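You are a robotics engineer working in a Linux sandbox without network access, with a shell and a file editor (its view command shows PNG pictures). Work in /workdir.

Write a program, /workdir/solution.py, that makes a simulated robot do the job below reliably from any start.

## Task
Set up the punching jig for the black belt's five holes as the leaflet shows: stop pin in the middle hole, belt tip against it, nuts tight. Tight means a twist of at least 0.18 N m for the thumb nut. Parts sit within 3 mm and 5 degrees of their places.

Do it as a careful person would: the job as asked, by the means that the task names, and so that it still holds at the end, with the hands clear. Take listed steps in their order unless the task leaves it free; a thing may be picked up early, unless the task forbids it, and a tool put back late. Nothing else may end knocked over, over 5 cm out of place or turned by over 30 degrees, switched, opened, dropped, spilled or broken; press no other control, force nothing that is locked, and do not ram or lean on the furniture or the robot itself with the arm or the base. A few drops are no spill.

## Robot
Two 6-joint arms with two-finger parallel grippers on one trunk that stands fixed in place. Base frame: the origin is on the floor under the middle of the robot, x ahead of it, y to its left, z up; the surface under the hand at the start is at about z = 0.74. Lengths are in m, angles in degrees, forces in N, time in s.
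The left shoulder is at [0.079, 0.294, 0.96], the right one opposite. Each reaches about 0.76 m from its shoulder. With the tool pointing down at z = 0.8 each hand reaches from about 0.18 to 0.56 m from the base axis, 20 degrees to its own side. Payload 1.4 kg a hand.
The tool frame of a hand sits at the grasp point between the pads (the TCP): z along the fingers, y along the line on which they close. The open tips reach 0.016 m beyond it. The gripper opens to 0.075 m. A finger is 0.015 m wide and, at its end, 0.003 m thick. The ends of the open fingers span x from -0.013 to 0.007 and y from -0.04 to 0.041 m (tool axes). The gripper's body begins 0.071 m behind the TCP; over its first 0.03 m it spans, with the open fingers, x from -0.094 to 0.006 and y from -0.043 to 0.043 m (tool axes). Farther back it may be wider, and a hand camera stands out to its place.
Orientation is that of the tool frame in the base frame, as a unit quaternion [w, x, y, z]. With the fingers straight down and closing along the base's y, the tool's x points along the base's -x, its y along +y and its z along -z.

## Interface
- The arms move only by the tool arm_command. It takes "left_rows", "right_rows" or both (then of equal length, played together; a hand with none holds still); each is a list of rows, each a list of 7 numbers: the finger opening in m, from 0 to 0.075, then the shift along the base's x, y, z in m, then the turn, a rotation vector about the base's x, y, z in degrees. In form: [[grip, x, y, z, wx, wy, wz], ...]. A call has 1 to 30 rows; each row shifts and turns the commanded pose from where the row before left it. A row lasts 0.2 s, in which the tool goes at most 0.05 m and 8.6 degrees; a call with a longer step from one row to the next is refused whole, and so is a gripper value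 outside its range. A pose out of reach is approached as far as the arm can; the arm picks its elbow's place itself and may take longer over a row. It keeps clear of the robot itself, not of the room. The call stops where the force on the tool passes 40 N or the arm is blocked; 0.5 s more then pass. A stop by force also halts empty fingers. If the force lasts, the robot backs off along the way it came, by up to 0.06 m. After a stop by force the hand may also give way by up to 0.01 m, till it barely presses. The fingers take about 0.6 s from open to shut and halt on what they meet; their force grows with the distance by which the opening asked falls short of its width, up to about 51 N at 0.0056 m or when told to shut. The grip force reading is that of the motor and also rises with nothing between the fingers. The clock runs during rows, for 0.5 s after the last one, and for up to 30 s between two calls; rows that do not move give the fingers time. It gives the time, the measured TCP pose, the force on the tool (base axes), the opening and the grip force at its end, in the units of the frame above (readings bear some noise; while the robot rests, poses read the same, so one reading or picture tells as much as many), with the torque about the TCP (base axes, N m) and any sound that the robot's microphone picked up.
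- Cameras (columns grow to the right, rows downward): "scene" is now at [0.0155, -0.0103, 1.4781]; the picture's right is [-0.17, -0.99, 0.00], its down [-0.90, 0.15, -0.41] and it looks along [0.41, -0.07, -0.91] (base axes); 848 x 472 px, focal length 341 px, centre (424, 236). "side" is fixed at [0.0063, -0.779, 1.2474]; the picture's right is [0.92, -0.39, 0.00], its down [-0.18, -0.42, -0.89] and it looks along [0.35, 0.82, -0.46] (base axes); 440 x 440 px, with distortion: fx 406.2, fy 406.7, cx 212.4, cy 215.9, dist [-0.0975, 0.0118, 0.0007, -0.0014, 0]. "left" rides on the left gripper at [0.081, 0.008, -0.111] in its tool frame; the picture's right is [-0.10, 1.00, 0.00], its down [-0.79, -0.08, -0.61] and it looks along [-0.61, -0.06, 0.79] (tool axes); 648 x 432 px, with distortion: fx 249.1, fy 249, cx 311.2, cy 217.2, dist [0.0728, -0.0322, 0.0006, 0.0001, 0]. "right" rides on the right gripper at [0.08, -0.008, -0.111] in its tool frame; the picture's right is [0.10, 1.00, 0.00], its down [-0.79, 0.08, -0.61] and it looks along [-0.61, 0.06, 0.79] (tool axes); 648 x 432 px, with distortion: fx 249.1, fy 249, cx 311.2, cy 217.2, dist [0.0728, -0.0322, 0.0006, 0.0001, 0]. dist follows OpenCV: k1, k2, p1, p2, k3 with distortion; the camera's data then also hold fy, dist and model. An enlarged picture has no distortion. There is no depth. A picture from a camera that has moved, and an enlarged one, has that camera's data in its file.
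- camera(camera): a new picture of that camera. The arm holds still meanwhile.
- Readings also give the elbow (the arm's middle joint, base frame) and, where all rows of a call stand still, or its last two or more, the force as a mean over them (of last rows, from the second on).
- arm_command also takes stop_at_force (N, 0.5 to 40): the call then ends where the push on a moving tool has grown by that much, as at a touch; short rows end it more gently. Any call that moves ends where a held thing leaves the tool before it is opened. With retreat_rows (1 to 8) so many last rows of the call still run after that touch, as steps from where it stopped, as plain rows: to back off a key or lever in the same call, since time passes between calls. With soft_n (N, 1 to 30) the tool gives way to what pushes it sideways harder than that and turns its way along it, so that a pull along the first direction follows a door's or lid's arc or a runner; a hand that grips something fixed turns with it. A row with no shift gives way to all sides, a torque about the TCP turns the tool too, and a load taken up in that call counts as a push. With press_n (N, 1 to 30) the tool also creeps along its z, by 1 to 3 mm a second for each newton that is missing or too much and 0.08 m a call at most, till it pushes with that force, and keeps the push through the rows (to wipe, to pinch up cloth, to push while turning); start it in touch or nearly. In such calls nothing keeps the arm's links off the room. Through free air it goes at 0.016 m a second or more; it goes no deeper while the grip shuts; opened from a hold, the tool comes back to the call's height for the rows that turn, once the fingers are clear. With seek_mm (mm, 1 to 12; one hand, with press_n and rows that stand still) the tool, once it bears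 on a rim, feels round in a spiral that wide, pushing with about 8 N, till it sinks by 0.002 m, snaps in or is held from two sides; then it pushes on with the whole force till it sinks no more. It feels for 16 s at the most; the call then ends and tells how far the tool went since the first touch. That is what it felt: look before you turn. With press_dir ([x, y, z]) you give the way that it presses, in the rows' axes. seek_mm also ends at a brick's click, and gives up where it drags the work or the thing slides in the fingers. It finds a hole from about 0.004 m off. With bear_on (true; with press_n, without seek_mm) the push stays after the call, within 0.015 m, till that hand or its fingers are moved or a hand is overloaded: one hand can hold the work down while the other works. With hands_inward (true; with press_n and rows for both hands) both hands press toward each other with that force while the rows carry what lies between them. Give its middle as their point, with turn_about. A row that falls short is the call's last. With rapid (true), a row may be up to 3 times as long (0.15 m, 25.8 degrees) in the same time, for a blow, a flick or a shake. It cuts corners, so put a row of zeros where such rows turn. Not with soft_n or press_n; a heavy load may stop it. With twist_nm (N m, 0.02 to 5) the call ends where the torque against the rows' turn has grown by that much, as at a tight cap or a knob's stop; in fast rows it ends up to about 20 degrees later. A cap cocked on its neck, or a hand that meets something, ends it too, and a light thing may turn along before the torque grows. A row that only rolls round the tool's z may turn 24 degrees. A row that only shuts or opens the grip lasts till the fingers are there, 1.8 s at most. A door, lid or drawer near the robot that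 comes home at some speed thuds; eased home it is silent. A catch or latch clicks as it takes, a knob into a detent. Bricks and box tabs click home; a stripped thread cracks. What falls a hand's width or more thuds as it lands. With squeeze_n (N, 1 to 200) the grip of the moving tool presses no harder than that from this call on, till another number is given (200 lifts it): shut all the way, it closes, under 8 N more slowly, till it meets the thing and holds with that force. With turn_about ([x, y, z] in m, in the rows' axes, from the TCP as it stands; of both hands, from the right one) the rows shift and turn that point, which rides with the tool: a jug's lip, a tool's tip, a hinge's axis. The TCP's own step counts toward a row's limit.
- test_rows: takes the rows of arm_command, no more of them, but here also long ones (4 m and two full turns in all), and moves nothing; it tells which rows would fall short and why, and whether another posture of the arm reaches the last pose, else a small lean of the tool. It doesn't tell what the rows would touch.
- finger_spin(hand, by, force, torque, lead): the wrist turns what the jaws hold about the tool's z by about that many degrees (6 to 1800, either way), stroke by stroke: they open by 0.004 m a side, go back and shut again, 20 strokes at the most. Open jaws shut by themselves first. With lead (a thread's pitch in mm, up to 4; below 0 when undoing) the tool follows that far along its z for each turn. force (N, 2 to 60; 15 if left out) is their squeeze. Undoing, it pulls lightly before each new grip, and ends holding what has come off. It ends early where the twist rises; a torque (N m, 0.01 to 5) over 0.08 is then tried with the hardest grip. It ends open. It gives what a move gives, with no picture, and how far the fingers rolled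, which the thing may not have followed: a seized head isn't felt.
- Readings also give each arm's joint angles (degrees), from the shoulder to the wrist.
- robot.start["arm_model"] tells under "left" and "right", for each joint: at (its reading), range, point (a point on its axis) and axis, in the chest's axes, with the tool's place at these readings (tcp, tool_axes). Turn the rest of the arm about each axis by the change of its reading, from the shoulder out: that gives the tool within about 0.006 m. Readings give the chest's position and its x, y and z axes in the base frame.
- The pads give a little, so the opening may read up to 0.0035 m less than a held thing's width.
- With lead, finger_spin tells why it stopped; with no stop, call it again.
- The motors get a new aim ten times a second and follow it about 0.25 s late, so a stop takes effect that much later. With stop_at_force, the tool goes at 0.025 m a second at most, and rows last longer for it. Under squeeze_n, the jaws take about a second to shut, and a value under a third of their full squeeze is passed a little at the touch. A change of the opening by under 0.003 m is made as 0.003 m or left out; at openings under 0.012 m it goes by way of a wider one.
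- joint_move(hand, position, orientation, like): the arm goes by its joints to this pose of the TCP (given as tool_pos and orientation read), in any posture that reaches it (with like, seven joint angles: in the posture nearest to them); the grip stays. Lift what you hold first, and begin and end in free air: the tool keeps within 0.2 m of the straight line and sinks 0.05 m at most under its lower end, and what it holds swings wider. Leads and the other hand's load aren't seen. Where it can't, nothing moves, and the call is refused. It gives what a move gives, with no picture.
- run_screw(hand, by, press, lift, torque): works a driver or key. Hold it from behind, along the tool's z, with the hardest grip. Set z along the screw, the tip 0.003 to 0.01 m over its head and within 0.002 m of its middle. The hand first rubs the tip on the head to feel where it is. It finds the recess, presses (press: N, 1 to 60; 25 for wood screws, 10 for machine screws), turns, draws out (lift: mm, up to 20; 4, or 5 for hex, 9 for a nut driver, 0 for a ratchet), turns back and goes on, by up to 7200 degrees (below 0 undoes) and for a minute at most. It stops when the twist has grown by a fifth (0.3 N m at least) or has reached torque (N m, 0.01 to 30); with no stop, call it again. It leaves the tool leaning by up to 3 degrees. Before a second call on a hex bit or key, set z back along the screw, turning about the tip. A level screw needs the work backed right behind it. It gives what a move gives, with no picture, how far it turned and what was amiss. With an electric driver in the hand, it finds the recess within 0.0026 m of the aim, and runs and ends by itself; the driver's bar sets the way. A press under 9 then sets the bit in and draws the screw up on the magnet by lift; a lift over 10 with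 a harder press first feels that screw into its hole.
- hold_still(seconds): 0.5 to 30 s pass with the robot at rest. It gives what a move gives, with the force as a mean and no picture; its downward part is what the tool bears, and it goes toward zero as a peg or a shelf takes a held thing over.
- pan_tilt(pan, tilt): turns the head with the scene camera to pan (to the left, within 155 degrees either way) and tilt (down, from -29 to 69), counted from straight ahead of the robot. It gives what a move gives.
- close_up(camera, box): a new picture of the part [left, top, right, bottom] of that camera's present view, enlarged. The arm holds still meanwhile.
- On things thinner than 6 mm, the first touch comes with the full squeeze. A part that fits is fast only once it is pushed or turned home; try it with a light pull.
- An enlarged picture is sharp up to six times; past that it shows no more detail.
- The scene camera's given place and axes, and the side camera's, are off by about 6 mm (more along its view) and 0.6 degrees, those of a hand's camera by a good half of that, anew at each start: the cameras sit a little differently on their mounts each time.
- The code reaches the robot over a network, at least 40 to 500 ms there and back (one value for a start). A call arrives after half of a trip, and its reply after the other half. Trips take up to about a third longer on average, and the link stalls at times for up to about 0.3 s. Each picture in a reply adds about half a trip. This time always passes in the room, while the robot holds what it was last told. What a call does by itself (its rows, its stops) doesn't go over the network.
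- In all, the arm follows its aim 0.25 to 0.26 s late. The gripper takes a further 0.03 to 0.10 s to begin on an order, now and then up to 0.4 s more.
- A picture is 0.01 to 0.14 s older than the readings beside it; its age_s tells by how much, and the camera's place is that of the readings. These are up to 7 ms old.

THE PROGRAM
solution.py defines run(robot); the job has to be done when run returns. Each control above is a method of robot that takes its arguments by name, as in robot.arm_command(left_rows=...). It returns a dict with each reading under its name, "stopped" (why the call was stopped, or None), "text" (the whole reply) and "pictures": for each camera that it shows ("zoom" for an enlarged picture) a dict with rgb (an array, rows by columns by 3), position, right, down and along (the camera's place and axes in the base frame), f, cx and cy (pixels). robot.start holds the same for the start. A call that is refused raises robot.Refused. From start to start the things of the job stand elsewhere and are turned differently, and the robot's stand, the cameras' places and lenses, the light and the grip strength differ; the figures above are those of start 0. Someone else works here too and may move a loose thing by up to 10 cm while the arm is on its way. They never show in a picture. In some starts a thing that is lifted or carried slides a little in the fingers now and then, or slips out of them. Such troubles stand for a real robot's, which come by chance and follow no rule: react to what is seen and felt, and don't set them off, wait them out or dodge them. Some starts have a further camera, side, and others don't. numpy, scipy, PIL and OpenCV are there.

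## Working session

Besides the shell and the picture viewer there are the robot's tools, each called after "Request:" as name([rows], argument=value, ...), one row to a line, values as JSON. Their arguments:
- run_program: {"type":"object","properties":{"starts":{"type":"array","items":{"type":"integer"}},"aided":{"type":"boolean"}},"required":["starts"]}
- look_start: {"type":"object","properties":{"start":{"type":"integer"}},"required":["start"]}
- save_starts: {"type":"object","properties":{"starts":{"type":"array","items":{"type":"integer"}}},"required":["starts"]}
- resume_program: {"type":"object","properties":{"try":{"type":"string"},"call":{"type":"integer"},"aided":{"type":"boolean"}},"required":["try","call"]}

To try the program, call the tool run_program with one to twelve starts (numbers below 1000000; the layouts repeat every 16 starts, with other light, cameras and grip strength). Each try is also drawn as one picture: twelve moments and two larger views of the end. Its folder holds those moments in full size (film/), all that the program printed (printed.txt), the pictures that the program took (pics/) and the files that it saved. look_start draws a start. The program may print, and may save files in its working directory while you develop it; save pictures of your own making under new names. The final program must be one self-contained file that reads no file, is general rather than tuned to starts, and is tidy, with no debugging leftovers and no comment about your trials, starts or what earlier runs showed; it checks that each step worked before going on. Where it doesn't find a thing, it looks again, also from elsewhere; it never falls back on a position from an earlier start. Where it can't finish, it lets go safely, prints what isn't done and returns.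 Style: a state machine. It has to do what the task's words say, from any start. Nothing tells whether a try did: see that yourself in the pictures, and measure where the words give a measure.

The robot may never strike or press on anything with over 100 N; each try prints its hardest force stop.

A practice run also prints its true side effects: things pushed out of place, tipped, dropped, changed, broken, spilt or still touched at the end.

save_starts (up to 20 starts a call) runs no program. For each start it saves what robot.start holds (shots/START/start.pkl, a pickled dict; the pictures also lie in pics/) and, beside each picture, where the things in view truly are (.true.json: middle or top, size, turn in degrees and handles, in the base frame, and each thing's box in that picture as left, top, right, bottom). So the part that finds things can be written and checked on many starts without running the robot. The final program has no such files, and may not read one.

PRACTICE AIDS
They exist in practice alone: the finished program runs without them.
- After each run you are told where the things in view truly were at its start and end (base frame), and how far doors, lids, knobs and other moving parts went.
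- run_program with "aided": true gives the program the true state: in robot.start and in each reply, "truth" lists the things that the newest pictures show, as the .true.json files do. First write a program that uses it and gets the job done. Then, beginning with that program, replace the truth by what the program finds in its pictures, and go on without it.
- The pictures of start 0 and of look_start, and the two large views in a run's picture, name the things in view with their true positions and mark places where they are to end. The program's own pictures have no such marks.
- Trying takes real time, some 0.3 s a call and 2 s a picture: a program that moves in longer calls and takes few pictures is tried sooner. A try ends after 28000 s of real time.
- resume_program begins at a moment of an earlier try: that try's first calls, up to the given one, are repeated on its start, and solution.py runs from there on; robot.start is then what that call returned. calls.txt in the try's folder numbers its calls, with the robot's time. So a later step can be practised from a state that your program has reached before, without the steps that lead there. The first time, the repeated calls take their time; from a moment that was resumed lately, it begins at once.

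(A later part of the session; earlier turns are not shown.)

```bash
cd /workdir && cat src/c_vision.py
```

```text
# ---------------------------------------------------------------- seeing

# Colours are compared as logarithms (brightness, red-green, yellow-blue), so that the step across
# an edge doesn't depend on the exposure or the colour cast.
TO_TONE = np.array([[1 / 3, 1 / 3, 1 / 3], [1, -1, 0], [0.5, 0.5, -1]], np.float32)

# material: its tone against the table's, and how much its brightness varies with the light
TONES = {
    "wood": (0.0, 0.0, 0.0, 0.15),
    "green": (-0.65, -0.50, -0.50, 0.25),
    "steel": (0.1, -0.10, -0.30, 0.45),
    "bevel": (-0.5, -0.10, -0.30, 0.45),
    "finger": (-1.2, -0.10, -0.35, 0.4),
    "rod": (-0.4, -0.03, -0.18, 0.45),
    "brass bore": (-1.0, 0.15, 0.5, 0.45),
    "hole": (-1.3, -0.15, -0.35, 0.5),
    "blue": (-0.15, -0.62, -0.88, 0.25),
    "red": (-0.7, 1.0, 0.38, 0.3),
    "red top": (-0.5, 0.7, 0.15, 0.4),
    "brass": (-0.2, 0.13, 0.66, 0.6),
    "black": (-0.9, -0.11, -0.34, 0.4),
    "walnut": (-0.7, 0.22, 0.17, 0.3),
    "hand": (-1.2, -0.10, -0.35, 0.4),
}
SHADE = 0.35
SEEN = 0.45  # the quality from which a fit is believed
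CONFIRMED = 0.3  # the same where the thing has just been seen there
FOUND = 0.4  # the least quality, weighed by how well the outline matched, of a thing that was searched for

Fit = namedtuple("Fit", "pose cov quality count")
Edges = namedtuple("Edges", "view points directions step slack typed")


class View:
    """A picture and its camera, whose pose may be given in place of the one that came with it."""

    def __init__(self, picture, camera=None):
        self.rgb = np.asarray(picture["rgb"])
        self.size = np.array(self.rgb.shape[1::-1])
        self.f = np.array([picture["f"], picture.get("fy", picture["f"])], float)
        self.centre = np.array([picture["cx"], picture["cy"]], float) - 0.5
        self.dist = np.asarray(picture.get("dist", np.zeros(5)), float)
        self.camera = camera_pose(picture) if camera is None else camera
        self.tone = np.log(self.rgb.astype(np.float32) + 10) @ TO_TONE.T

    @property
    def eye(self):
        return self.camera[:3, 3]

    def project(self, points):
        local = (np.asarray(points) - self.eye) @ self.camera[:3, :3]
        xy = np.clip(local[..., :2] / np.maximum(local[..., 2:], 1e-3), -1.6, 1.6)
        k1, k2, p1, p2, _ = self.dist
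        x, y, r2 = xy[..., 0], xy[..., 1], np.minimum((xy ** 2).sum(-1), 2.6)
        gain = 1 + k1 * r2 + k2 * r2 ** 2
        bent = np.stack([x * gain + 2 * p1 * x * y + p2 * (r2 + 2 * x * x),
                         y * gain + 2 * p2 * x * y + p1 * (r2 + 2 * y * y)], -1)
        return bent * self.f + self.centre

    def rays(self, uv):
        """The directions of those pixels of an enlarged picture, which has no distortion."""
        return unit(np.insert((uv - self.centre) / self.f, 2, 1, axis=-1) @ self.camera[:3, :3].T)

    def inside(self, uv, margin=0):
        return np.all((uv >= margin) & (uv <= self.size - 1 - margin), axis=-1)

    def pixel(self, point):
        """The size in m of one pixel at that point."""
        return max((point - self.eye) @ self.camera[:3, 2], 0.03) / self.f[0]


def camera_pose(picture):
    axes = np.column_stack([picture["right"], picture["down"], picture["along"]])
    return pose(picture["position"], Rotation.from_matrix(axes).as_matrix())


def lookup(image, uv):
    flat = uv.reshape(-1, uv.shape[-2], 2).astype(np.float32)
    return cv2.remap(image, flat, None, cv2.INTER_LINEAR, borderMode=cv2.BORDER_REPLICATE).reshape(*uv.shape[:-1], -1)


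def visible_edges(view, solids, T, others, most=2400):
    """Edge points of a body that the view should show, each with the change of tone across it."""
    eye = apply(inv(T), view.eye)
    found = [np.zeros((0, 7))]
    for solid in solids:
        middle = apply(T, solid.middle)
        pixel = view.pixel(middle)
        if view.inside(view.project(middle), -1.5 * solid.radius / pixel):
            points, directions = solid.edges(eye, max(3 * pixel, min(8 * pixel, solid.radius / 8)))
            found.append(np.c_[points, directions, np.full(len(points), solid.sunk)])
    found = np.vstack(found)
    found = found[view.inside(view.project(apply(T, found[:, :3])), 6)]
    found = found[np.linspace(0, len(found) - 1, min(len(found), most)).astype(int)]
    points, directions = found[:, :3], found[:, 3:6]

    rays = apply(T, points) - view.eye
    distance, rays = norm(rays, axis=1) - found[:, 6], unit(rays)
    across = np.cross(rays, directions @ T[:3, :3].T)
    side = unit(across) * 2.0 / view.f[0]
    bodies = [(solids, T)] + list(others)
    depth = cast(view.eye, rays, bodies)[0]
    keep = np.flatnonzero((depth > distance - 0.4 * MM) & (norm(across, axis=1) > 0.3))
    (d0, m0, n0), (d1, m1, n1) = (cast(view.eye, unit(rays[keep] + s * side[keep]), bodies) for s in (-1, 1))
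    typed = m0 != m1
    real = (typed | ((n0 * n1).sum(1) < 0.8)) & (m0 != "hand") & (m1 != "hand")
    real &= np.minimum(d0, d1) > distance[keep] - (3 * MM + 8 * distance[keep] / view.f[0]) / norm(across[keep], axis=1)
    t0, t1 = (np.array([TONES[name] for name in m]).reshape(-1, 4) for m in (m0, m1))
    step = t1[:, :3] - t0[:, :3]
    step[:, 0] += SHADE * (n1[:, 2] - n0[:, 2])
    slack = np.hypot(t0[:, 3], t1[:, 3])
    return Edges(view, points[keep][real], directions[keep][real], step[real], slack[real], typed[real])


def edge_normals(edges, T):
    """Where the edge points fall in the picture, and the unit normals of the edges there."""
    world = apply(T, edges.points)
    uv = edges.view.project(world)
    along = unit(edges.view.project(world + 0.1 * MM * edges.directions @ T[:3, :3].T) - uv)
    return uv, np.c_[-along[:, 1], along[:, 0]]


def edge_match(edges, step):
    """0 to 1: how well measured steps of tone (edge, trial, 3) agree with the expected ones."""
    expected = edges.step[:, None, :]
    colour = norm(edges.step[:, 1:], axis=1)[:, None]
    off = step - 0.8 * expected
    light = (off[..., 0] / (edges.slack[:, None] + 0.3 * np.abs(expected[..., 0]) + 0.5 * colour)) ** 2
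    hue = (off[..., 1:] ** 2).sum(-1) / (0.12 + 0.35 * colour) ** 2
    strength = (step ** 2).sum(-1)
    return strength / (strength + 0.12 ** 2) * np.exp(-0.5 * hue) / (1 + light / 3) ** 2


def best_shift(edges, T, reach):
    """The shift in the picture, up to reach pixels, under which the edges match best, and that match."""
    pick = np.linspace(0, len(edges.points) - 1, min(len(edges.points), 250)).astype(int)
    edges = Edges(edges.view, *(a[pick] for a in edges[1:]))
    uv, normal = edge_normals(edges, T)
    stride = max(1.5, reach / 14)
    tone = cv2.GaussianBlur(edges.view.tone, (0, 0), 0.5 * stride)
    ticks = np.arange(-reach, reach + 1e-6, stride)
    shifts = np.array([s for s in itertools.product(ticks, ticks) if norm(s) <= reach])
    at, half = uv[:, None] + shifts, max(2.0, 1.1 * stride) * normal[:, None]
    match = edge_match(edges, lookup(tone, at + half) - lookup(tone, at - half)) * edges.view.inside(at)
    score = np.average(match, axis=0, weights=0.3 + edges.typed) * (1 - 0.1 * (norm(shifts, axis=1) / reach) ** 2)
    return shifts[score.argmax()], score.max(), stride


def edge_offsets(edges, T, reach):
    """For each edge point: how far along its normal the matching edge lies, and how well it matches."""
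    uv, normal = edge_normals(edges, T)
    ticks = np.arange(-int(reach) - 4, int(reach) + 5)
    line = uv[:, None] + ticks[:, None] * normal[:, None]
    along = np.c_[normal[:, 1], -normal[:, 0]][:, None]
    profile = sum(lookup(edges.view.tone, line + k * along) for k in (-1.5, 0, 1.5)) / 3
    slope = norm(profile[:, 4:-2] - profile[:, 2:-4], axis=-1)
    before, here, after = slope[:, :-2], slope[:, 1:-1], slope[:, 2:]
    match = edge_match(edges, (profile[:, 7:-1] + profile[:, 6:-2] - profile[:, 2:-6] - profile[:, 1:-7]) / 2)
    match = match * ((here >= before) & (here > after) & edges.view.inside(line[:, 4:-4], 2))
    ticks = ticks[4:-4]
    rank = match * np.sqrt(here / (here.max(1, keepdims=True) + 1e-6)) * np.exp(-0.5 * (ticks / (0.8 * reach)) ** 2)
    row, best = np.arange(len(uv)), rank.argmax(1)
    a, b, c = before[row, best], here[row, best], after[row, best]
    fraction = np.clip(0.5 * (a - c) / np.minimum(a - 2 * b + c, -1e-6), -0.5, 0.5)
    return ticks[best] + fraction, match[row, best]


def edge_jacobian(edges, T):
    """Pixels that each edge point moves along its normal for a step of the body."""
    uv, normal = edge_normals(edges, T)
    moved = [edges.view.project(apply(T @ nudge(1e-5 * e), edges.points)) for e in np.eye(6)]
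    return np.stack([((m - uv) * normal).sum(1) for m in moved], 1) / 1e-5


def agreement(normals, agrees, weights):
    """0 to 1: how well the edges agree, as a whole and in the direction in which they do so least."""
    shown, matched = (normals.T @ (normals * w[:, None]) + np.eye(3) for w in (weights, weights * agrees))
    return np.sqrt(np.average(agrees, weights=weights) * np.linalg.eigvals(inv(shown) @ matched).real.min())


def fit(views, solids, T0, cov, others=()):
    """Fit a body's edges to the views, from the pose T0 with that covariance (in the body's frame)."""
    def gather(T):
        found = (visible_edges(view, solids, T, others) for view in views)
        return [edges for edges in found if len(edges.points) > 8]

    T, sets = T0, gather(T0)
    if not sets:
        return Fit(T0, cov, 0.0, 0)
    main = max(sets, key=lambda edges: len(edges.points))
    middle = main.points.mean(0)
    J = np.stack([main.view.project(apply(T0 @ nudge(1e-5 * e), middle)) - main.view.project(apply(T0, middle))
                  for e in np.eye(6)], 1) / 1e-5
    reach = 2.5 * np.sqrt(np.linalg.eigvalsh(J @ cov @ J.T).max())
    remaining = cov
    if reach > 6:
        offset, _, stride = best_shift(main, T0, min(reach, 120))
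        gain = cov @ J.T @ inv(J @ cov @ J.T + np.eye(2) * stride ** 2 / 4)
        T, remaining = T0 @ nudge(gain @ offset), cov - gain @ J @ cov
        sets = gather(T)
    doubt = max([np.sqrt(np.einsum("ij,jk,ik->i", j, remaining, j)).mean()
                 for j in (edge_jacobian(edges, T) for edges in sets)], default=0)
    reaches = [r for r in (20, 14, 10, 7, 5) if r < 4 * doubt + 4] + [4, 3, 3]
    prior = inv(cov + 1e-12 * np.eye(6))
    information = prior
    for k, reach in enumerate(reaches):
        if k in (2, len(reaches) - 2):
            sets = gather(T)
        if not sets:
            return Fit(T0, cov, 0.0, 0)
        offset, match = np.hstack([edge_offsets(edges, T, reach) for edges in sets])
        J = np.vstack([edge_jacobian(edges, T) for edges in sets])
        typed = np.hstack([edges.typed for edges in sets])
        strength = match * (0.4 + 0.6 * typed) * min(1, 12 / np.sqrt(len(J)))
        drift, step = step_of(inv(T0) @ T), np.zeros(6)
        for scale in (0.6 * reach, 0.4 * reach, 0.3 * reach, 0.25 * reach):
            weight = strength / (1 + ((offset - J @ step) / scale) ** 2) ** 2 / max(1, reach / 4) ** 2
            information = prior + J.T @ (J * weight[:, None])
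            step = np.linalg.solve(information, J.T @ (weight * offset) - prior @ drift)
        T = T @ nudge(step)
    agrees = np.minimum(match / 0.35, 1) * np.exp(-0.5 * ((offset - J @ step) / 1.5) ** 2)
    return Fit(T, inv(information), agreement(unit(J[:, :3]), agrees, 0.2 + typed), len(J))


# ---------------------------------------------------------------- searching

def table_tone(view):
    spots = np.array([(x, y, TABLE) for x in np.arange(0.25, 0.66, 0.01) for y in np.arange(-0.6, 0.6, 0.01)])
    uv = view.project(spots)
    uv = uv[view.inside(uv)]
    tones = lookup(view.tone, uv[None])[0] if len(uv) > 30 else view.tone.reshape(-1, 3)
    return np.median(tones[tones[:, 2] >= np.percentile(tones[:, 2], 35)], axis=0)


def likeness(view, material):
    """For each pixel, from 0 to 1: that it shows the material and not the table."""
    tone = cv2.GaussianBlur(view.tone, (0, 0), 0.8) - table_tone(view)

    def chance(name):
        *mean, slack = TONES[name]
        off = (tone - np.float32(mean)) / np.float32([slack + 0.1, *[0.08 + 0.2 * norm(mean[1:])] * 2])
        return np.exp(-0.5 * (off ** 2).sum(-1))

    own = chance(material)
    return own / (own + chance("wood") + 0.05)


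def change(view, earlier):
    """For each pixel, from 0 to 1: that it shows something else than in the earlier view."""
    step = cv2.GaussianBlur(view.tone - earlier.tone, (0, 0), 0.8)
    step = ((step - np.median(step, axis=(0, 1))) ** 2 @ np.float32([1, 3, 3])) ** 2
    return step / (step + 0.25 ** 4)


def silhouette(view, solids, T, corner, size):
    """The mask of a body in the part of the picture that begins at the corner."""
    mask = np.zeros(size[::-1], np.uint8)
    for solid in solids:
        uv = (view.project(apply(T, solid.corners)) - corner) * 8
        cv2.fillConvexPoly(mask, cv2.convexHull(uv.astype(np.int32)), 1, shift=3)
    return mask


def on_table(view, uv, height):
    """The point of the table over which that pixel's ray passes at that height."""
    ray = view.rays(uv)
    return view.eye + ray * (TABLE + height - view.eye[2]) / min(ray[2], -0.05) - UP * height


def match_outline(view, like, solids, T, patch):
    """Slide the body's outline over a patch of the likeness; the best score and the pose there."""
    uv = view.project(apply(T, np.vstack([solid.corners for solid in solids])))
    rim = max(2, int(4 * MM / view.pixel(T[:3, 3])))
    corner = np.floor(uv.min(0)).astype(int) - rim
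    size = np.ceil(uv.max(0)).astype(int) + rim + 1 - corner
    inner = silhouette(view, solids, T, corner, size)
    ring = cv2.dilate(inner, np.ones((2 * rim + 1,) * 2, np.uint8)) - inner
    template = (inner / max(inner.sum(), 1) - ring / max(ring.sum(), 1)).astype(np.float32)
    (left, top), extent = patch[:2] - size // 2, patch[2:] + size
    area = cv2.warpAffine(like, np.float32([[1, 0, -left], [0, 1, -top]]), tuple(int(v) for v in extent))
    _, score, _, place = cv2.minMaxLoc(cv2.matchTemplate(area, template, cv2.TM_CCORR))
    middle = view.project(T[:3, 3]) + (left, top) + place - corner
    return score, pose(on_table(view, middle, T[2, 3] - TABLE) + UP * (T[2, 3] - TABLE), T[:3, :3])


def search(view, like, kind, solids, known):
    """Rough poses, with scores, at which the outline of the solids covers a patch of the likeness."""
    blobs = cv2.morphologyEx((like > 0.5).astype(np.uint8), cv2.MORPH_CLOSE, np.ones((3, 3), np.uint8))
    _, _, patches, middles = cv2.connectedComponentsWithStats(blobs)
    found = []
    for patch, uv in zip(patches[1:], middles[1:]):
        if patch[4] < 20:
            continue
        ray = view.rays(uv)
        ground = max((view.eye + ray * cast(view.eye, ray[None], known)[0])[2] - TABLE, 0)
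        for rest in (raised(rest, ground) for rest in kind.rests):
            spot = on_table(view, uv, rest[2, 3])
            if not (0.1 < spot[0] < 0.8 and abs(spot[1]) < 0.75 and ground < 0.07):
                continue
            if not 0.15 < patch[4] / max(silhouette(view, solids, pose(spot) @ rest, np.zeros(2), view.size).sum(), 1) < 6:
                continue
            yaws = (np.arange(0, 360, 15) if abs(rest[2, 2]) < 0.5 else [0]) if kind.round \
                else np.arange(0, 360 / len(kind.turns), 5)
            tried = [match_outline(view, like, solids, pose(spot) @ turn("z", yaw) @ rest, patch[:4]) for yaw in yaws]
            scores = np.array([score for score, _ in tried])
            peaks = (scores >= np.roll(scores, 1)) & (scores >= np.roll(scores, -1)) & (scores > 0.8 * scores.max())
            found += [tried[k] for k in np.flatnonzero(peaks) if scores[k] > 0.2]
    return found


def search_colour(view, kind, known):
    """Where the view shows the kind's colour, outside the known bodies."""
    rays = view.rays(np.dstack(np.meshgrid(*(np.arange(1, size, 3) for size in view.size))))
    free = cast(view.eye, rays.reshape(-1, 3), known)[1].reshape(rays.shape[:2]) == "wood"
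    like = likeness(view, kind.colour) * cv2.resize(np.float32(free), tuple(int(size) for size in view.size))
    return search(view, like, kind, [solid for solid in kind.solids if solid.material == kind.colour], [])


def world_spread(T, mm, degrees):
    """The covariance, in the body's frame, of doubts given along the base's axes."""
    A = carry_step(pose(rot=T[:3, :3].T))
    return A @ spread(np.asarray(mm), np.asarray(degrees)) @ A.T
```

```bash
cd /workdir && cat src/d_kin.py src/e_arm.py
```

```text
# ---------------------------------------------------------------- the arms' geometry

SHOULDER_Z = 0.96
SHOULDER_OUT = 0.02
UPPER_ARM = 0.264
FOREARM = np.array([0.245, 0.0, 0.06])
WRIST_DROP = 0.074
WRIST_TO_TCP = np.array([-0.044, 0.0, -0.1663])
DOWN = np.diag([-1.0, 1.0, -1.0, 1.0])
# swing, shoulder, elbow, wrist pitch, wrist lean, roll
JOINT_LOW = np.array([-110.0, -40.0, 20.0, -86.0, -86.0, -117.0])
JOINT_HIGH = np.array([110.0, 116.0, 160.0, 87.0, 86.0, 117.0])
JOINT_AXES = (2, 1, 1, 1, 0, 2)


def arm_base(side):
    return np.array([0.06, 0.3 if side == "left" else -0.3, SHOULDER_Z])


def arm_frames(side, q):
    """The frame after each joint, and the tool's."""
    links = (arm_base(side), (SHOULDER_OUT, 0, 0), (0, 0, UPPER_ARM), FOREARM, (0, 0, -WRIST_DROP), (0, 0, 0))
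    frames, T = [], np.eye(4)
    for link, axis, angle in zip(links, JOINT_AXES, q - np.array([0, 0, 90, 90, 0, 0])):
        T = T @ pose(link, rotation(np.eye(3)[axis] * angle * DEG))
        frames.append(T)
    return frames + [T @ pose(WRIST_TO_TCP) @ DOWN]


def joints_for(side, T):
    """The joint angles for a tool pose; beyond reach, the elbow's angle lies under its range."""
    rot = T[:3, :3] @ DOWN[:3, :3]
    wrist = T[:3, 3] - rot @ WRIST_TO_TCP - arm_base(side)
    swing = np.arctan2(wrist[1], wrist[0])
    rot = rotation((0, 0, -swing)) @ rot
    pitch = np.arctan2(rot[0, 2], rot[2, 2])
    lean, roll = -np.arcsin(np.clip(rot[1, 2], -1, 1)), np.arctan2(rot[1, 0], rot[1, 1])
    out = np.hypot(wrist[0], wrist[1]) - SHOULDER_OUT + WRIST_DROP * np.sin(pitch)
    up = wrist[2] + WRIST_DROP * np.cos(pitch)
    fore = norm(FOREARM)
    cosine = (out ** 2 + up ** 2 - UPPER_ARM ** 2 - fore ** 2) / (2 * UPPER_ARM * fore)
    bend = np.arccos(np.clip(cosine, -1, 1))
    shoulder = np.arctan2(out, up) - np.arctan2(fore * np.sin(bend), UPPER_ARM + fore * np.cos(bend))
    elbow = bend + np.arctan2(FOREARM[2], FOREARM[0]) - 2 * max(cosine - 1, 0)
    return np.array([swing, shoulder, elbow, np.pi + pitch - shoulder - elbow, lean, roll]) / DEG


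def joint_margin(q):
    """Degrees that the nearest joint keeps from the end of its range; at a nearly straight elbow they count less."""
    return min((q - JOINT_LOW).min(), (JOINT_HIGH - q).min(), (q[2] - JOINT_LOW[2]) ** 2 / 50)


def sweep(side, A, B, count):
    """Tool poses from A to B round the arm's base, with the wrist turning within its range."""
    def coordinates(T):
        q, p = joints_for(side, T), T[:3, 3] - arm_base(side)
        return np.array([np.arctan2(p[1], p[0]) / DEG, np.hypot(p[0], p[1]), T[2, 3],
                         q[0], q[1] + q[2] + q[3] - 180, q[4], q[5]])

    poses = []
    for bearing, out, z, swing, pitch, lean, roll in np.linspace(coordinates(A), coordinates(B), count + 1)[1:]:
        p = arm_base(side) + out * np.array([np.cos(bearing * DEG), np.sin(bearing * DEG), 0])
        poses.append(shift(p[0], p[1], z) @ turn("z", swing) @ turn("y", pitch) @ turn("x", lean)
                     @ turn("z", roll) @ DOWN)
    return poses


def levers(side, q):
    """The lever in m by which the hand's weight turns each joint."""
    frames = arm_frames(side, q)
    weight = apply(frames[-1], (-0.044, 0, -0.11))
    arms = [(weight - T[:3, 3], T[:3, axis]) for T, axis in zip(frames, JOINT_AXES)]
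    return np.array([r[0] * a[1] - r[1] * a[0] for r, a in arms])


# ---------------------------------------------------------------- the robot

class Trouble(Exception):
    """A step did not go as planned."""


class Link:
    """Passes calls on to the robot and keeps its newest readings."""

    def __init__(self, robot):
        self.robot, self.readings = robot, robot.start

    def call(self, control, **arguments):
        try:
            reply = getattr(self.robot, control)(**arguments)
        except self.robot.Refused as refusal:
            raise Trouble(f"{control} was refused: {refusal}")
        if "left_tool_pos" in reply:
            self.readings = reply
        return reply

    def close_up(self, camera, whole, points, most=6.0):
        """An enlarged picture that holds the points; whole is the camera's full view."""
        uv = np.clip(whole.project(points), 0, whole.size)
        low, high = uv.min(0) - 6, uv.max(0) + 6
        size = whole.size * np.clip(((high - low) / whole.size).max(), 1 / most, 0.98)
        corner = np.clip((low + high - size) / 2, 0, whole.size - size)
        area = [int(v) for v in (*corner, *(corner + size))]
        return self.call("close_up", camera=camera, box=area)["pictures"]["zoom"]


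# What makes the true hand and its camera differ from the readings: the joints' zeros, their sag for
# each metre of lever, the camera's seat, the arm's stand, and play that changes as the arm moves.
ZEROS, SAG, SEAT, STAND, PLAY = (slice(6 * k, 6 * k + 6) for k in range(5))
STEP_UNITS = np.repeat([MM, DEG], 3)
ERROR_MEAN = np.r_[np.zeros(6), 0, 0.8, 1.5, 4, 10, 0, np.zeros(18)]
ERROR_SPREAD = np.r_[1, 1, 1, 2.5, 2.5, 3, 0, 1, 2, 3, 4, 0, 3, 3, 5.5, 0.2, 0.2, 0.2,
                     10, 10, 2.5, 0.05, 0.05, 0.5, 0.7, 0.7, 0.6, 0.13, 0.13, 0.15]
BENCH_MIDDLE = shift(0.45, 0, TABLE)
ROW_LENGTH, ROW_TURN, ROWS_PER_CALL = 0.03, 7.0, 30


def camera_seat(side):
    s = 1 if side == "left" else -1
    axes = np.array([[-0.1 * s, 1, 0], [-0.79, -0.078 * s, -0.612], [-0.61, -0.061 * s, 0.79]]).T
    return pose((0.0805, 0.008 * s, -0.111), Rotation.from_matrix(axes).as_matrix()) @ turn("y", -0.13)


def row_between(A, B):
    return np.r_[B[:3, 3] - A[:3, 3], rotation_vector(B[:3, :3] @ A[:3, :3].T) / DEG]


class Arm:
    """One arm, moved in true poses; a Kalman filter learns its errors from what its camera sees."""

    def __init__(self, link, side):
        self.link, self.side = link, side
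        self.error, self.cov = ERROR_MEAN.copy(), np.diag(ERROR_SPREAD ** 2)
        self.whole = View(link.robot.start["pictures"][side])
        self.nominal_seat = camera_seat(side)
        self.grip = FULL_OPENING
        self.failures = []  # tool poses at which a step went wrong

    def read(self, name):
        return np.asarray(self.link.readings[f"{self.side}_{name}"], float)

    @property
    def reading(self):
        return pose(self.read("tool_pos"), Rotation.from_quat(np.roll(self.read("orientation"), -1)).as_matrix())

    @property
    def opening(self):
        return float(self.read("grip_width"))

    @property
    def tool(self):
        return self.tool_by(self.error)

    @property
    def body(self):
        return hand_solids(self.opening), self.tool

    @property
    def camera(self):
        return self.tool @ self.seat_by(self.error)

    def seat_by(self, error):
        return self.nominal_seat @ nudge(error[SEAT] * STEP_UNITS)

    def stand_by(self, error):
        return BENCH_MIDDLE @ nudge(error[STAND] * STEP_UNITS) @ inv(BENCH_MIDDLE)

    def pose_at(self, q, error):
        q = q + error[ZEROS] + error[SAG] * levers(self.side, q)
        return self.stand_by(error) @ arm_frames(self.side, q)[-1] @ nudge(error[PLAY] * STEP_UNITS)

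    def tool_by(self, error):
        return self.pose_at(joints_for(self.side, self.reading), error)

    def joints_at(self, T):
        """The joint readings at which the tool truly has that pose."""
        error = self.error
        q = joints_for(self.side, inv(self.stand_by(error)) @ T @ inv(nudge(error[PLAY] * STEP_UNITS)))
        return q - error[ZEROS] - error[SAG] * levers(self.side, q - error[ZEROS])

    def reading_at(self, T):
        q = np.clip(self.joints_at(T), JOINT_LOW, JOINT_HIGH)
        return arm_frames(self.side, q)[-1] @ inv(self.pose_at(q, self.error)) @ T

    def margin(self, T):
        return joint_margin(joints_for(self.side, inv(self.stand_by(self.error)) @ T) - self.error[ZEROS])

    def skin_at(self, T, skin):
        """The points of the hand's skin and of the wrist with the tool at that pose."""
        return np.vstack([apply(T, skin), apply(arm_frames(self.side, joints_for(self.side, T))[3], WRIST_SKIN)])

    def within_reach(self, T, margin=2):
        """The pose, or the one near it that the joints allow."""
        if self.margin(T) > margin:
            return T
        q = np.clip(self.joints_at(T), JOINT_LOW + margin + (0, 0, 8, 0, 0, 0), JOINT_HIGH - margin)
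        return self.pose_at(q, self.error)

    def allows(self, T):
        """Whether the robot, which keeps at a distance from itself, would let the tool come down to that pose."""
        T = shift(-3 * MM) @ T
        path = sweep(self.side, self.tool, self.within_reach(shift(0.05, 0, 0.18) @ T), 5) + [raised(T, 0.03), T]
        readings = [self.reading] + [self.reading_at(T) for T in path]
        rows = [[0.04, *row_between(A, B).tolist()] for A, B in zip(readings, readings[1:])]
        short = re.search(r"fall short: row ([\d, ]+)", self.link.call("test_rows", **{f"{self.side}_rows": rows})["text"])
        return not short or max(map(int, re.findall(r"\d+", short[1]))) < len(rows) - 1

    # -- seeing

    def look(self, points, most=6.0):
        self.whole.camera = self.camera
        return View(self.link.close_up(self.side, self.whole, points, most), self.whole.camera)

    def learn(self, views, solids, placed, others=()):
        """Fit something whose pose is known; placed(error) is that pose in the camera's frame."""
        known = placed(self.error)
        H = np.stack([step_of(inv(known) @ placed(self.error + 0.01 * e)) for e in np.eye(len(self.error))], 1) / 0.01
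        expected = H @ self.cov @ H.T + spread(0.12, 0.03)
        T = self.camera @ known
        found = fit(views, solids, T, expected, others)
        if found.quality > SEEN:
            gain = self.cov @ H.T @ inv(expected)
            self.error = self.error + gain @ step_of(inv(T) @ found.pose)
            self.cov = self.cov - gain @ (expected - found.cov) @ gain.T
            for view in views:
                view.camera = self.camera
        return found.quality > SEEN

    def learn_from(self, views, solids, T, others=()):
        return self.learn(views, solids, lambda error: inv(self.tool_by(error) @ self.seat_by(error)) @ T, others)

    def learn_seat(self):
        """The fingers in the picture tell how the camera sits; the first look at them is a coarse one."""
        most = 1.5 if self.cov[SEAT, SEAT].trace() > 10 else 6
        view = self.look(apply(self.tool, [(0, s * 0.05, z) for s in SIGNS for z in (0.03, -0.025)]), most)
        fingers = finger_solids(self.opening, "finger", FINGER_BLADE)
        return self.learn([view], fingers, lambda error: inv(self.seat_by(error)))

    def loosen(self, share):
        """Forget that share of what is known of the play."""
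        keep = np.ones(len(self.error))
        keep[PLAY] = np.sqrt(1 - share)
        self.error = self.error * keep
        self.cov = self.cov * np.outer(keep, keep) + np.diag((1 - keep ** 2) * ERROR_SPREAD ** 2)

    # -- moving

    def send(self, rows, **options):
        """Run rows of (shift, turn); the reason is returned if the robot stops them."""
        before = self.reading
        rows = [[float(v) for v in (self.grip, *row)] for row in rows]
        stopped = None
        while rows and not stopped:
            stopped = self.link.call("arm_command", **{f"{self.side}_rows": rows[:ROWS_PER_CALL]}, **options)["stopped"]
            rows = rows[ROWS_PER_CALL:]
        distance, angle = gap(before, self.reading)
        self.loosen(1 - np.exp(-0.04 - distance / 0.08 - angle / 25))
        return stopped

    def drive(self, path, length=ROW_LENGTH, **options):
        """Shift the arm's aim as from the path's first pose through the others."""
        rows, readings = [], [self.reading_at(T) for T in path]
        for A, B in zip(readings, readings[1:]):
            distance, angle = gap(A, B)
            count = int(max(distance / length, angle / ROW_TURN)) + 1
            rows += [row_between(A, B) / count] * count
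        return self.send(rows + [np.zeros(6)], **options)

    def move(self, path, length=ROW_LENGTH):
        """Go through free air along the poses."""
        stopped = self.drive([self.tool] + path, length)
        if stopped:
            raise Trouble(f"the {self.side} arm was stopped: {stopped}")

    def glide(self, T, length=ROW_LENGTH):
        A = self.tool
        distance, angle = gap(A, T)
        count = int(max(distance / length, angle / ROW_TURN) * 1.05) + 1
        self.move([blend(A, T, (k + 1) / count) for k in range(count)], length)

    def settle(self, T, within=0.7 * MM, length=ROW_LENGTH):
        """Go straight to the pose and correct by the readings till the tool rests there."""
        for _ in range(4):
            distance, angle = norm((T - self.tool)[:3, 3] * (1, 1, 0.5)), gap(self.tool, T)[1]
            if distance < within and angle < within / MM * 0.7:
                break
            self.glide(T if distance > 2 * MM or angle > 2 else blend(self.tool, T, 0.7), length)

    def step(self, T):
        """Shift the aim as far as the pose is from the tool; how far the tool fell short of that is returned."""
        self.move([T])
        return (T - self.tool)[:3, 3]

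    def lower(self, T, rim=0.0, floor=0.0):
        """Go down toward the pose in short steps till the tool bears on something or is at `floor` over it.

        The tool is steered till it is at `rim` over the pose. Its height over the pose is returned.
        """
        forces, lags = [self.read("ft_force")[2]], [0.0]
        while (height := self.tool[2, 3] - T[2, 3]) > floor + 0.6 * MM:
            clear = min(abs(height - rim + MM) - 2 * MM, height - 2 * MM if floor < 0 else height - floor)
            aim = blend(self.tool, raised(T, height), 0.4 * (height > rim))
            lags.append(lags[-1] - self.step(raised(aim, -np.clip(clear, 1.5 * MM, 5 * MM)))[2])
            forces.append(self.read("ft_force")[2])
            lag, push = lags[-1] - max(min(lags[-8:]), 0), forces[-1] - np.median(forces[:-1])
            if lag > 6.5 * MM or (lag > 2.2 * MM and push > 4):
                height = self.tool[2, 3] - T[2, 3]
                self.step(raised(self.tool, lag - MM))
                break
        return height

    def feel(self, way, most, firm):
        """Whether, within `most` along the way, the tool is held so that it lags `firm` behind its aim."""
        start, lag = self.tool, 0.0
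        while lag < firm and (self.tool - start)[:3, 3] @ way < most:
            lag += self.step(pose(1.5 * MM * way) @ self.tool) @ way
        self.step(pose((1.5 * MM - lag) * way) @ self.tool)
        return lag >= firm

    def seek(self):
        """Feel round for the hole, pressing lightly."""
        self.send([np.zeros(6)] * 2, press_n=6, seek_mm=3, press_dir=[0, 0, -1])

    def set_grip(self, opening, **options):
        self.grip = float(np.clip(opening, 0, FULL_OPENING))
        return self.send([np.zeros(6)] * 2, **options)

    def parking_pose(self):
        s = 1 if self.side == "left" else -1
        return shift(0.14, 0.55 * s, 0.98) @ turn("z", 60 * s) @ DOWN


def swing(side, A, B):
    """The sweep from A to B in steps of one row."""
    for count in itertools.count(1):
        path = sweep(side, A, B, count)
        steps = np.array([gap(a, b) for a, b in zip([A] + path, path)])
        if np.all(steps < (0.95 * ROW_LENGTH, 0.95 * ROW_TURN)):
            return path
```

```bash
cd /workdir && cat tools/res.sh tools/snap.py tools/dev.py tools/sum.py exp/base3.py exp/full.py exp/res.py; cat /tmp/q6.py /tmp/q3.py; ls runs | tail -15; ls runs/032_start180/snap | tr '\n' ' '; df -h /workdir | tail -1
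```

```text
# res.sh RUN SNAP STATE : debug build that resumes from a snapshot
cd /workdir; f=$(ls runs/$1/snap/$2*); cat > exp/res.py <<EOT
def run(robot):
    try:
        j=restore(L(robot),'/workdir/$f'); j.run(j.$3)
    finally: finish_debug()
EOT
sh tools/build.sh res; echo $f
import sys; sys.path.insert(0,'/workdir/tools')
from dev import *
g=load_src()
np.set_printoptions(precision=3,suppress=True,linewidth=170)
def offline(run,snap):
    """Job restored from a snapshot, with the readings of that moment."""
    import os
    L=load_log(run); f=glob.glob(f'/workdir/runs/{run}/snap/{snap}*')[0]; n=int(os.path.basename(f)[:4])
    src=open('/workdir/exp/debug.py').read(); src=src[src.index('KINDS='):src.index('def _wrap')]
    g.update(pickle=pickle,os=os,LOG=[]); exec(src,g)
    class R:
        start=L[n-1]['state']
        class Refused(Exception): pass
    return g['restore'](R,f),L
def relief_pic(relief,out,x=(0.1,0.8),y=(-0.6,0.6),top=0.3,pts=()):
    i0,i1=[int((v+0.1)*1000) for v in x]; j0,j1=[int((v+0.9)*1000) for v in y]
    h=np.clip((relief.height-0.74)/top,0,1)**0.5; im=cv2.applyColorMap((h*255).astype(np.uint8),cv2.COLORMAP_JET)[...,::-1].copy()
    for p in pts:
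        i,j=relief.cells(p); im[i,j]=255
    Image.fromarray(im[i0:i1,j0:j1][::-1,::-1]).save(out)
import sys,json,glob,pickle,os
from PIL import Image
def load_src(*names):
    g={}
    for f in sorted(glob.glob('/workdir/src/*.py')):
        if not names or os.path.basename(f)[0] in names: exec(compile(open(f).read(),f,'exec'),g)
    return g
import numpy as np, cv2
def pic(f):
    f=f if f.endswith('.png') else glob.glob(f+'*.png')[0]
    p=json.load(open(f[:-4]+'.json')); p['rgb']=np.array(Image.open(f).convert('RGB')); return p
def overlay(g,view,items,others=(),sc=1,text=''):
    im=cv2.resize(view.rgb,None,fx=sc,fy=sc,interpolation=cv2.INTER_CUBIC)
    for solids,T in items:
        e=g['visible_edges'](view,solids,T,others)
        if len(e.points)==0: continue
        uv,n=g['edge_normals'](e,T); off,m=g['edge_offsets'](e,T,3)
        for p,o,k in zip(uv,off,m):
            c=(0,255,0) if k>0.2 and abs(o)<1.5 else (255,255,0) if k>0.2 else (255,0,0)
            q=((p+0.5)*sc).astype(int); im[max(q[1]-1,0):q[1]+1,max(q[0]-1,0):q[0]+1]=c
    cv2.putText(im,text,(4,14),0,0.45,(255,0,255),1)
    return im
def sheet(ims,out,cols=3,sc=1):
    ims=[cv2.resize(i,None,fx=sc,fy=sc,interpolation=cv2.INTER_AREA) for i in ims]
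    w=max(i.shape[1] for i in ims);h=max(i.shape[0] for i in ims);rows=(len(ims)+cols-1)//cols
    M=np.zeros((rows*h,cols*w,3),np.uint8)
    for k,i in enumerate(ims): M[k//cols*h:k//cols*h+i.shape[0],k%cols*w:k%cols*w+i.shape[1]]=i
    Image.fromarray(M).save(out)
def load_log(run):
    L=pickle.load(open(f'/workdir/runs/{run}/log.pkl','rb'))
    for l in L:
        for p in l['out'].get('pictures',{}).values(): p['rgb']=cv2.imdecode(p['rgb'],1)
    return L
def bundle(g,make,D,items,free,iters=4):
    """items: list of [views,T,cov,others]; refines dims D (mm) jointly with the poses."""
    G=type('G',(),g)
    for it in range(iters):
        S=make(D); Sk=[make({**D,k:D[k]+0.05}) for k in free]
        H=np.eye(len(free))*0.3; b=np.zeros(len(free)); rr=[]
        for item in items:
            views,T,cov,others=item[:4]
            r=g['fit'](views,S,T,cov,others); item[1]=T=r.pose
            A=[];B=[];O=[];W=[]
            for v in views:
                eye=g['apply'](np.linalg.inv(T),v.eye)
                e=g['visible_edges'](v,S,T,others)
                if len(e.points)<8: continue
                off,m=g['edge_offsets'](e,T,4 if it<2 else 3); Jp=g['edge_jacobian'](e,T); uv,n=g['edge_normals'](e,T)
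                # which solid/edge does each point belong to: nearest dense sample
                from scipy.spatial import cKDTree
                def dense(SS,ref):
                    out=[]
                    for s,s0 in zip(SS,ref):
                        if hasattr(s,'rims'):
                            rims=s.rims[1:] if s.flat else s.rims
                            P=[s.rim(z,rad,90)[0] for z,rad in rims]
                            if not s.flat: P+=[P[0]+(P[1]-P[0])*t for t in np.linspace(0.03,0.97,16)]
                            out+=P
                        else:
                            out+=[a+(c-a)*np.linspace(0.002,0.998,120)[:,None] for a,c in s.lines]
                    return np.vstack(out)
                P0=dense(S,S); idx=cKDTree(P0).query(e.points)[1]
                Jd=np.stack([((v.project(g['apply'](T,e.points+(dense(s,S)[idx]-P0[idx])))-uv)*n).sum(1)/0.05 for s in Sk],1)
                A.append(Jp);B.append(Jd);O.append(off);W.append(m/(1+(off/2)**2)**2)
            if not A: continue
            A,B,O,W=np.vstack(A),np.vstack(B),np.hstack(O),np.hstack(W)
            Hp=A.T@(A*W[:,None])+np.linalg.inv(cov+1e-12*np.eye(6))*(item[4] if len(item)>4 else 1); C=B.T@(A*W[:,None])
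            H+=B.T@(B*W[:,None])-C@np.linalg.solve(Hp,C.T); b+=B.T@(W*O)-C@np.linalg.solve(Hp,A.T@(W*O))
            rr.append((r.quality,np.sqrt(np.average(O**2,weights=W))))
        d=np.linalg.solve(H,b)
        for k,x in zip(free,d): D[k]+=x
        print(it,np.mean(rr,0).round(3),np.min(rr,0).round(2),{k:round(float(D[k]),2) for k in free})
    return D
def fit_items(g,run,name,pick=None):
    L=load_log(run); F=pickle.load(open(f'/workdir/runs/{run}/fits.pkl','rb')); out=[]
    for f in F:
        if f['name']!=name or (pick and not pick(f)): continue
        views=[g['View'](list(L[c-1]['out']['pictures'].values())[0],cam) for c,cam in f['cams']]
        st=L[f['call']-1]['state']; others=[]
        for n,k,T in f['others']:
            if n=='hand' and k>2:
                side=min(('left','right'),key=lambda s:np.linalg.norm(np.array(st[s+'_tool_pos'])-T[:3,3])); others.append((g['hand_solids'](st[side+'_grip_width']),T))
            elif n=='jig' and name!='jig': others.append((g['JIG'].solids,T))
        out.append([views,f['fit'][0],f['cov'],others,1,f['n']])
    return out
import sys,glob,re
for f in sorted(glob.glob(f'/workdir/runs/{sys.argv[1]}_*/debug.txt')):
    L=open(f).read().split('\n'); print(f.split('/')[-2],L[-2].split()[0],'calls',[l for l in L if ' t=' in l][-1].split()[-1])
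    last=''
    for l in L:
        if '==' in l and 'recover' not in l: last=l.split('==')[1].split(' t=')[0]
        if 'TROUBLE' in l: print('    ',l.split()[0],last,':',l.split('TROUBLE')[1][:100])
        m=re.search(r'H (\w+) q(0\.\d+)',l)
        if m and float(m[2])<0.55 and 'scout' not in last and len(sys.argv)>2: print('       low',last,l[:40])
import pickle,time,os
from PIL import Image
np.set_printoptions(precision=2,suppress=True,linewidth=170)
LOG=[]
class L:
    def __init__(s,r): s.r=r; s.start=r.start; s.Refused=r.Refused; s.last=r.start; s.n=0
    def __getattr__(s,n):
        f=getattr(s.r,n)
        def g(**k):
            o=f(**k); s.n+=1
            if 'left_tool_pos' in o: s.last=o
            lo=dict(o,pictures={c:dict(p,rgb=cv2.imencode('.jpg',p['rgb'],[cv2.IMWRITE_JPEG_QUALITY,96])[1]) for c,p in o.get('pictures',{}).items()})
            LOG.append(dict(n=s.n,name=n,args=k,out=lo,state={a:b for a,b in s.last.items() if a!='pictures'}))
            return o
        return g
def save(): pickle.dump(LOG,open('log.pkl','wb'))
def run(robot):
    try: Job(L(robot)).run()
    finally: finish_debug()
def run(robot):
    try:
        j=restore(L(robot),'/workdir/runs/028_start132/snap/0555_plan.pkl')
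        for arm in j.arms[::-1]:
          for tilt in (-20,-30,-35,-43):
            out=[]
            for yaw in (-30,-15,0,15,30):
                def ok(x):
                    T=shift(x,-0.148,0.75)@turn('z',yaw)@DOWN@turn('y',-tilt)@pose(-PINCH)
                    if joint_margin(joints_for(arm.side,T))<0: return None
                    path=sweep(arm.side,arm.reading,arm.within_reach(shift(0.05,0,0.18)@T),5)+[raised(T,0.03),T]
                    readings=[arm.reading]+path
                    rows = [[0.04, *row_between(A, B).tolist()] for A, B in zip(readings, readings[1:])]
                    short = re.search(r"fall short: row ([\d, ]+)", j.link.call("test_rows", **{f"{arm.side}_rows": rows})["text"])
                    return not short or max(map(int, re.findall(r"\d+", short[1]))) < len(rows) - 1
                lo,hi=0.14,0.22
                if ok(0.18) is None: out.append(None); continue
                for _ in range(6):
                    m=(lo+hi)/2
                    if ok(m): hi=m
                    else: lo=m
                out.append(round(hi*1e3))
            dbg(arm.side,tilt,out)
    finally: finish_debug()
import sys,re,time,json; sys.path.insert(0,'/workdir/tools')
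from dev import *
g=load_src(); globals().update(g)
def stat(view,T):
    a,r=np.meshgrid(np.arange(0,360,8)*DEG,np.arange(6.75,11.3,0.25)*MM,indexing='ij')
    p=T[:3,3]+np.dstack([r*np.cos(a),r*np.sin(a),0*r+7*MM])
    prof=lookup(cv2.GaussianBlur(view.tone,(0,0),0.8),view.project(p))[...,0]
    s=np.abs(prof[:,2:]-prof[:,:-2]).max(1)
    return np.median(s)
for d in sorted(glob.glob('/workdir/runs/032_*')+glob.glob('/workdir/runs/028_*')):
    run=os.path.basename(d); F=pickle.load(open(d+'/fits.pkl','rb')); L=pickle.load(open(d+'/log.pkl','rb'))
    ap=set(); st=''
    for l in open(d+'/debug.txt'):
        if '==' in l: st=l.split()[2]
        m=re.search(r'fit (\d+) H nut',l)
        if m and st=='approach': ap.add(int(m[1]))
    out=[]
    for f in F:
        if f['n'] in ap and f['fit'][2]>0.3 and abs(f['fit'][0][2,2])>0.9:
            c,cam=f['cams'][0]; p=dict(L[c-1]['out']['pictures']['zoom']); p['rgb']=cv2.imdecode(p['rgb'],1)
            out.append('%.2f'%stat(View(p,cam),f['fit'][0]))
    print(run,' '.join(out))
import sys,re,time; sys.path.insert(0,'/workdir/tools')
from snap import *
globals().update(g)
print(WRIST_SKIN.min(0),WRIST_SKIN.max(0),len(WRIST_SKIN))
for run,snap in (('028_start132','0555_plan'),('028_start148','04[78]?_plan')):
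    j,L=offline(run,snap); t=next(t for t in j.bench.things if not t.done); print(t.pose[:3,3]); R=j.bench.relief(t)
    for k in range(8):
        t0=time.time(); p=plan_transfer(j.arms,t,j.bench.goal(t),R)
        if not p: print(None); break
        T=p.source@p.grip
        print('  ',(p.arm.side,'tilt %.0f'%np.degrees(np.arctan2(-p.grip[2,0],-p.grip[2,2])),apply(p.grip,PINCH)[2],p.opening,p.final,joints_for(p.arm.side,T).round()),'yaw %.0f'%heading(T),'wrist room %.3f'%R.room(p.arm.skin_at(T,np.zeros((0,3))),1),'%.1fs'%(time.time()-t0))
        p.arm.failures+=[T]*2
029_start132
030_start132
031_start132
032_start160
032_start161
032_start163
032_start164
032_start166
032_start167
032_start168
032_start170
032_start171
032_start173
032_start175
032_start180
0059_survey.pkl 0074_plan.pkl 0116_insert.pkl 0127_release.pkl 0132_survey.pkl 0145_plan.pkl 0171_insert.pkl 0183_release.pkl 0188_survey.pkl 0200_plan.pkl 0229_insert.pkl 0250_release.pkl 0255_survey.pkl 0268_plan.pkl 0273_recover.pkl 0276_survey.pkl 0291_plan.pkl 0326_insert.pkl 0344_release.pkl 0349_survey.pkl 0363_plan.pkl 0391_insert.pkl 0406_release.pkl 0411_plan.pkl 0513_survey.pkl 0527_plan.pkl 0531_plan.pkl 0532_plan.pkl 0533_plan.pkl 0549_recover.pkl 0552_survey.pkl 0566_plan.pkl 0570_plan.pkl 0597_insert.pkl 0610_recover.pkl 0619_insert.pkl 0633_recover.pkl 0641_insert.pkl 0654_recover.pkl 0657_insert.pkl 0670_release.pkl 0673_survey.pkl 0678_plan.pkl 0705_insert.pkl 0717_recover.pkl 0725_insert.pkl 0738_recover.pkl 0752_insert.pkl 0765_recover.pkl 0768_insert.pkl 0782_release.pkl 0785_survey.pkl 0790_plan.pkl 0791_plan.pkl 0808_recover.pkl 0811_survey.pkl 0826_plan.pkl 0830_plan.pkl 0831_plan.pkl 0832_plan.pkl 0833_plan.pkl 0862_insert.pkl 0876_recover.pkl 0889_insert.pkl 0903_recover.pkl 0906_insert.pkl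 0920_release.pkl 0923_survey.pkl 0928_plan.pkl /dev/vda        252G   22G   60G  27% /
```

```bash
cd /workdir && cat /tmp/a.py; awk '$1>=705 && $1<=800' runs/032_start175/debug.txt | grep -v "step\|fit.* S " | cut -c1-190 | head -60; grep -h "stopped:" runs/0[23]*/printed.txt | sort | uniq -c | sort -rn | head -20
```

```text
import sys; sys.path.insert(0,'/workdir/tools')
from dev import *
np.set_printoptions(precision=3,suppress=True,linewidth=200)
run,a,b,side=sys.argv[1],int(sys.argv[2]),int(sys.argv[3]),sys.argv[4]
L=pickle.load(open(f'/workdir/runs/{run}/log.pkl','rb'))
for l in L[a-1:b]:
    o=l['out']
    if l['name']!='arm_command': print(l['n'],l['name']); continue
    r=np.array(l['args'].get(side+'_rows',[[0]*7]))
    print(l['n'],len(r),'sum',(r[:,1:4].sum(0)*1e3).round(1),r[:,4:].sum(0).round(1),'pos',np.array(o[side+'_tool_pos']),'F',o[side+'_ft_force'],'q',o[side+'_joint angles'],'elb',o[side+'_elbow'],o['stopped'], [x for x in o['text'].split('\n') if 'short' in x or 'sound' in x or 'body' in x])
706   settle 1 calls, left [ 0.77  0.18  0.74  0.3  -0.39  0.01]
707   fit 144 H punch q0.96 146 [-1.9  -2.46 -0.05 -0.04  0.01  0.  ]
709   settle 1 calls, left [ 0.4   0.27 -0.5  -0.16  0.12 -0.12]
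710   fit 145 H punch q0.96 237 [-0.6  -0.13  0.07 -0.26  0.32 -0.  ]
710   settle 0 calls, left [-0.21  0.14 -0.43 -0.16  0.12 -0.12]
710 == grasp punch t=1249
718   lower -> -0.6 off [ 0.73 -0.86 -0.6 ]
721   fit 146 H punch q0.89 229 [-0.18  0.47 -0.46 -0.59 -0.01  0.  ]
721    grip 0.0088 58.9 None Tz -0.02
721 == carry punch t=1261
724    TROUBLE the right arm was stopped: stopped in row 11 (right hand): the held thing left the tool; the commanded pose is now the measured one
724 == recover punch t=1274
727 == survey punch t=1278
730   settle 0 calls, left [-1.01 -0.43 -0.24 -0.3   0.06  0.17]
735   guesses punch ['0.70@0.569,-0.327', '0.70@0.496,-0.051'] -> None
736   guesses punch ['0.62@0.235,-0.011', '0.61@0.235,-0.011', '0.60@0.235,-0.011', '0.60@0.235,-0.011', '0.41@0.589,-0.335'] -> [ 0.24 -0.01  0.75]
736 == plan punch t=1288
738    plan left tilt 60 pinch [-5.  0. 24.] open 0.017 final True [-37.  32. 136.   2. -28. 110.] [-26.  50.  83.  10. -51. -46.]
738 == approach punch t=1288
740   settle 1 calls, left [ 0.13 -0.46 -0.72 -0.09  0.1  -0.06]
741   fit 154 H punch q0.36 123 [-1.65 -0.14  0.26 -0.01  0.    1.77]
741    TROUBLE the punch is not where it was
741 == recover punch t=1301
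744 == survey punch t=1306
746   settle 0 calls, left [-0.93 -1.14 -0.8  -0.02  0.16 -0.19]
751   guesses punch ['0.70@0.237,-0.010', '0.70@0.496,-0.051'] -> None
752   guesses punch ['0.24@0.163,0.661', '0.24@0.162,0.662'] -> None
753   guesses punch ['0.24@0.176,0.576', '0.24@0.176,0.575', '0.23@0.204,0.689', '0.23@0.203,0.686', '0.21@0.193,0.641'] -> None
753 == plan punch t=1315
753 == scout punch t=1315
755   settle 1 calls, left [ 0.4   1.65 -0.64 -0.17 -0.01 -0.23]
757   fit 166 H punch q0.24 65 [-1.67  1.24  0.08  0.05 -0.01  0.14]
758   fit 167 H punch q0.27 108 [-3.57  2.14 -0.54 -0.3   0.08 -0.06]
759   fit 168 H punch q0.26 83 [-4.33  1.44 -0.68 -0.26  0.07  3.88]
759   fit 169 H punch q0.20 100 [-4.09 -0.52 -1.37 -0.13  0.04  0.73]
760   fit 170 H punch q0.23 65 [ 2.81 -4.7  -1.09 -0.01 -0.01 -1.29]
761   fit 171 H punch q0.09 141 [-2.85 -6.05 -1.35 -0.   -0.05 -0.16]
762   fit 172 H punch q0.21 67 [ 4.64 -6.96 -1.4  -0.05 -0.03 -1.25]
763   fit 173 H punch q0.18 79 [-0.99 -6.46 -1.09 -0.   -0.01 -0.17]
764   fit 174 H punch q0.14 101 [ 3.46 -0.27  0.37  0.13  0.04 -4.81]
764   fit 175 H punch q0.08 142 [ 2.91  0.35  0.7   0.12  0.03 -4.78]
764   guesses punch ['0.43@0.725,0.573', '0.42@0.727,0.578', '0.38@0.503,0.476', '0.38@0.504,0.480', '0.37@0.623,0.362'] -> None
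766   settle 0 calls, left [-1.22 -1.36 -1.02 -0.28 -0.35 -0.35]
768   settle 1 calls, left [-0.36 -1.14  1.05 -0.12  0.25  0.11]
770   fit 176 H punch q0.17 92 [ 2.65 -0.38  1.44  0.07  0.02 -5.53]
770   fit 177 H punch q0.10 129 [ 1.13 -2.28  1.62  0.1   0.03 -5.46]
771   fit 178 H punch q0.51 68 [-3.64 -6.49 -0.67 -0.   -0.05 -2.04]
771   fit 179 H punch q0.42 101 [-2.66 -7.14 -0.24  0.   -0.1  -0.44]
771   guesses punch ['0.44@0.682,-0.472', '0.43@0.684,-0.476', '0.22@0.483,0.074', '0.21@0.484,0.074'] -> None
773   settle 0 calls, left [ 0.98  0.68  0.44  0.25 -0.08  0.06]
775   settle 1 calls, left [-0.05  0.12 -0.48 -0.19  0.1  -0.2 ]
777   fit 180 H punch q0.54 66 [ 1.03  2.96  1.26  0.03 -0.02  0.1 ]
777   fit 181 H punch q0.27 86 [ 1.63  3.93  1.74  0.02 -0.01  0.09]
778   fit 182 H punch q0.63 71 [ 6.99  1.81  1.4  -0.01  0.    0.34]
778   fit 183 H punch q0.44 163 [ 6.92  1.6   1.64  0.05 -0.    0.52]
779   fit 184 H punch q0.33 48 [-6.99 -1.2  -2.74  0.    0.15  0.02]
779   guesses punch ['0.45@0.575,-0.045', '0.44@0.576,-0.043', '0.21@0.439,-0.201', '0.21@0.438,-0.199', '0.20@0.580,-0.108'] -> None
780   settle 0 calls, left [-0.87 -1.43  1.74 -0.05  0.24  0.2 ]
781   guesses punch [] -> None
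784   settle 1 calls, left [-1.01  0.55  0.82 -0.04  0.58 -0.21]
      3 grasp: the right arm was stopped: stopped in row 6 (right hand): the held thing left the tool; the commanded pose is now the measured one
      2 grasp: the right arm was stopped: stopped in row 7 (right hand): the held thing left the tool; the commanded pose is now the measured one
      2 carry: the right arm was stopped: stopped in row 4 (right hand): the held thing left the tool; the commanded pose is now the measured one
      1 grasp: the right arm was stopped: stopped in row 5 (right hand): the held thing left the tool; the commanded pose is now the measured one
      1 carry: the right arm was stopped: stopped in row 3 (right hand): the held thing left the tool; the commanded pose is now the measured one
      1 carry: the right arm was stopped: stopped in row 25 (right hand): the held thing left the tool; the commanded pose is now the measured one
      1 carry: the right arm was stopped: stopped in row 11 (right hand): the held thing left the tool; the commanded pose is now the measured one
      1 carry: the left arm was stopped: stopped in row 10 (left hand): the held thing left the tool; the commanded pose is now the measured one
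```

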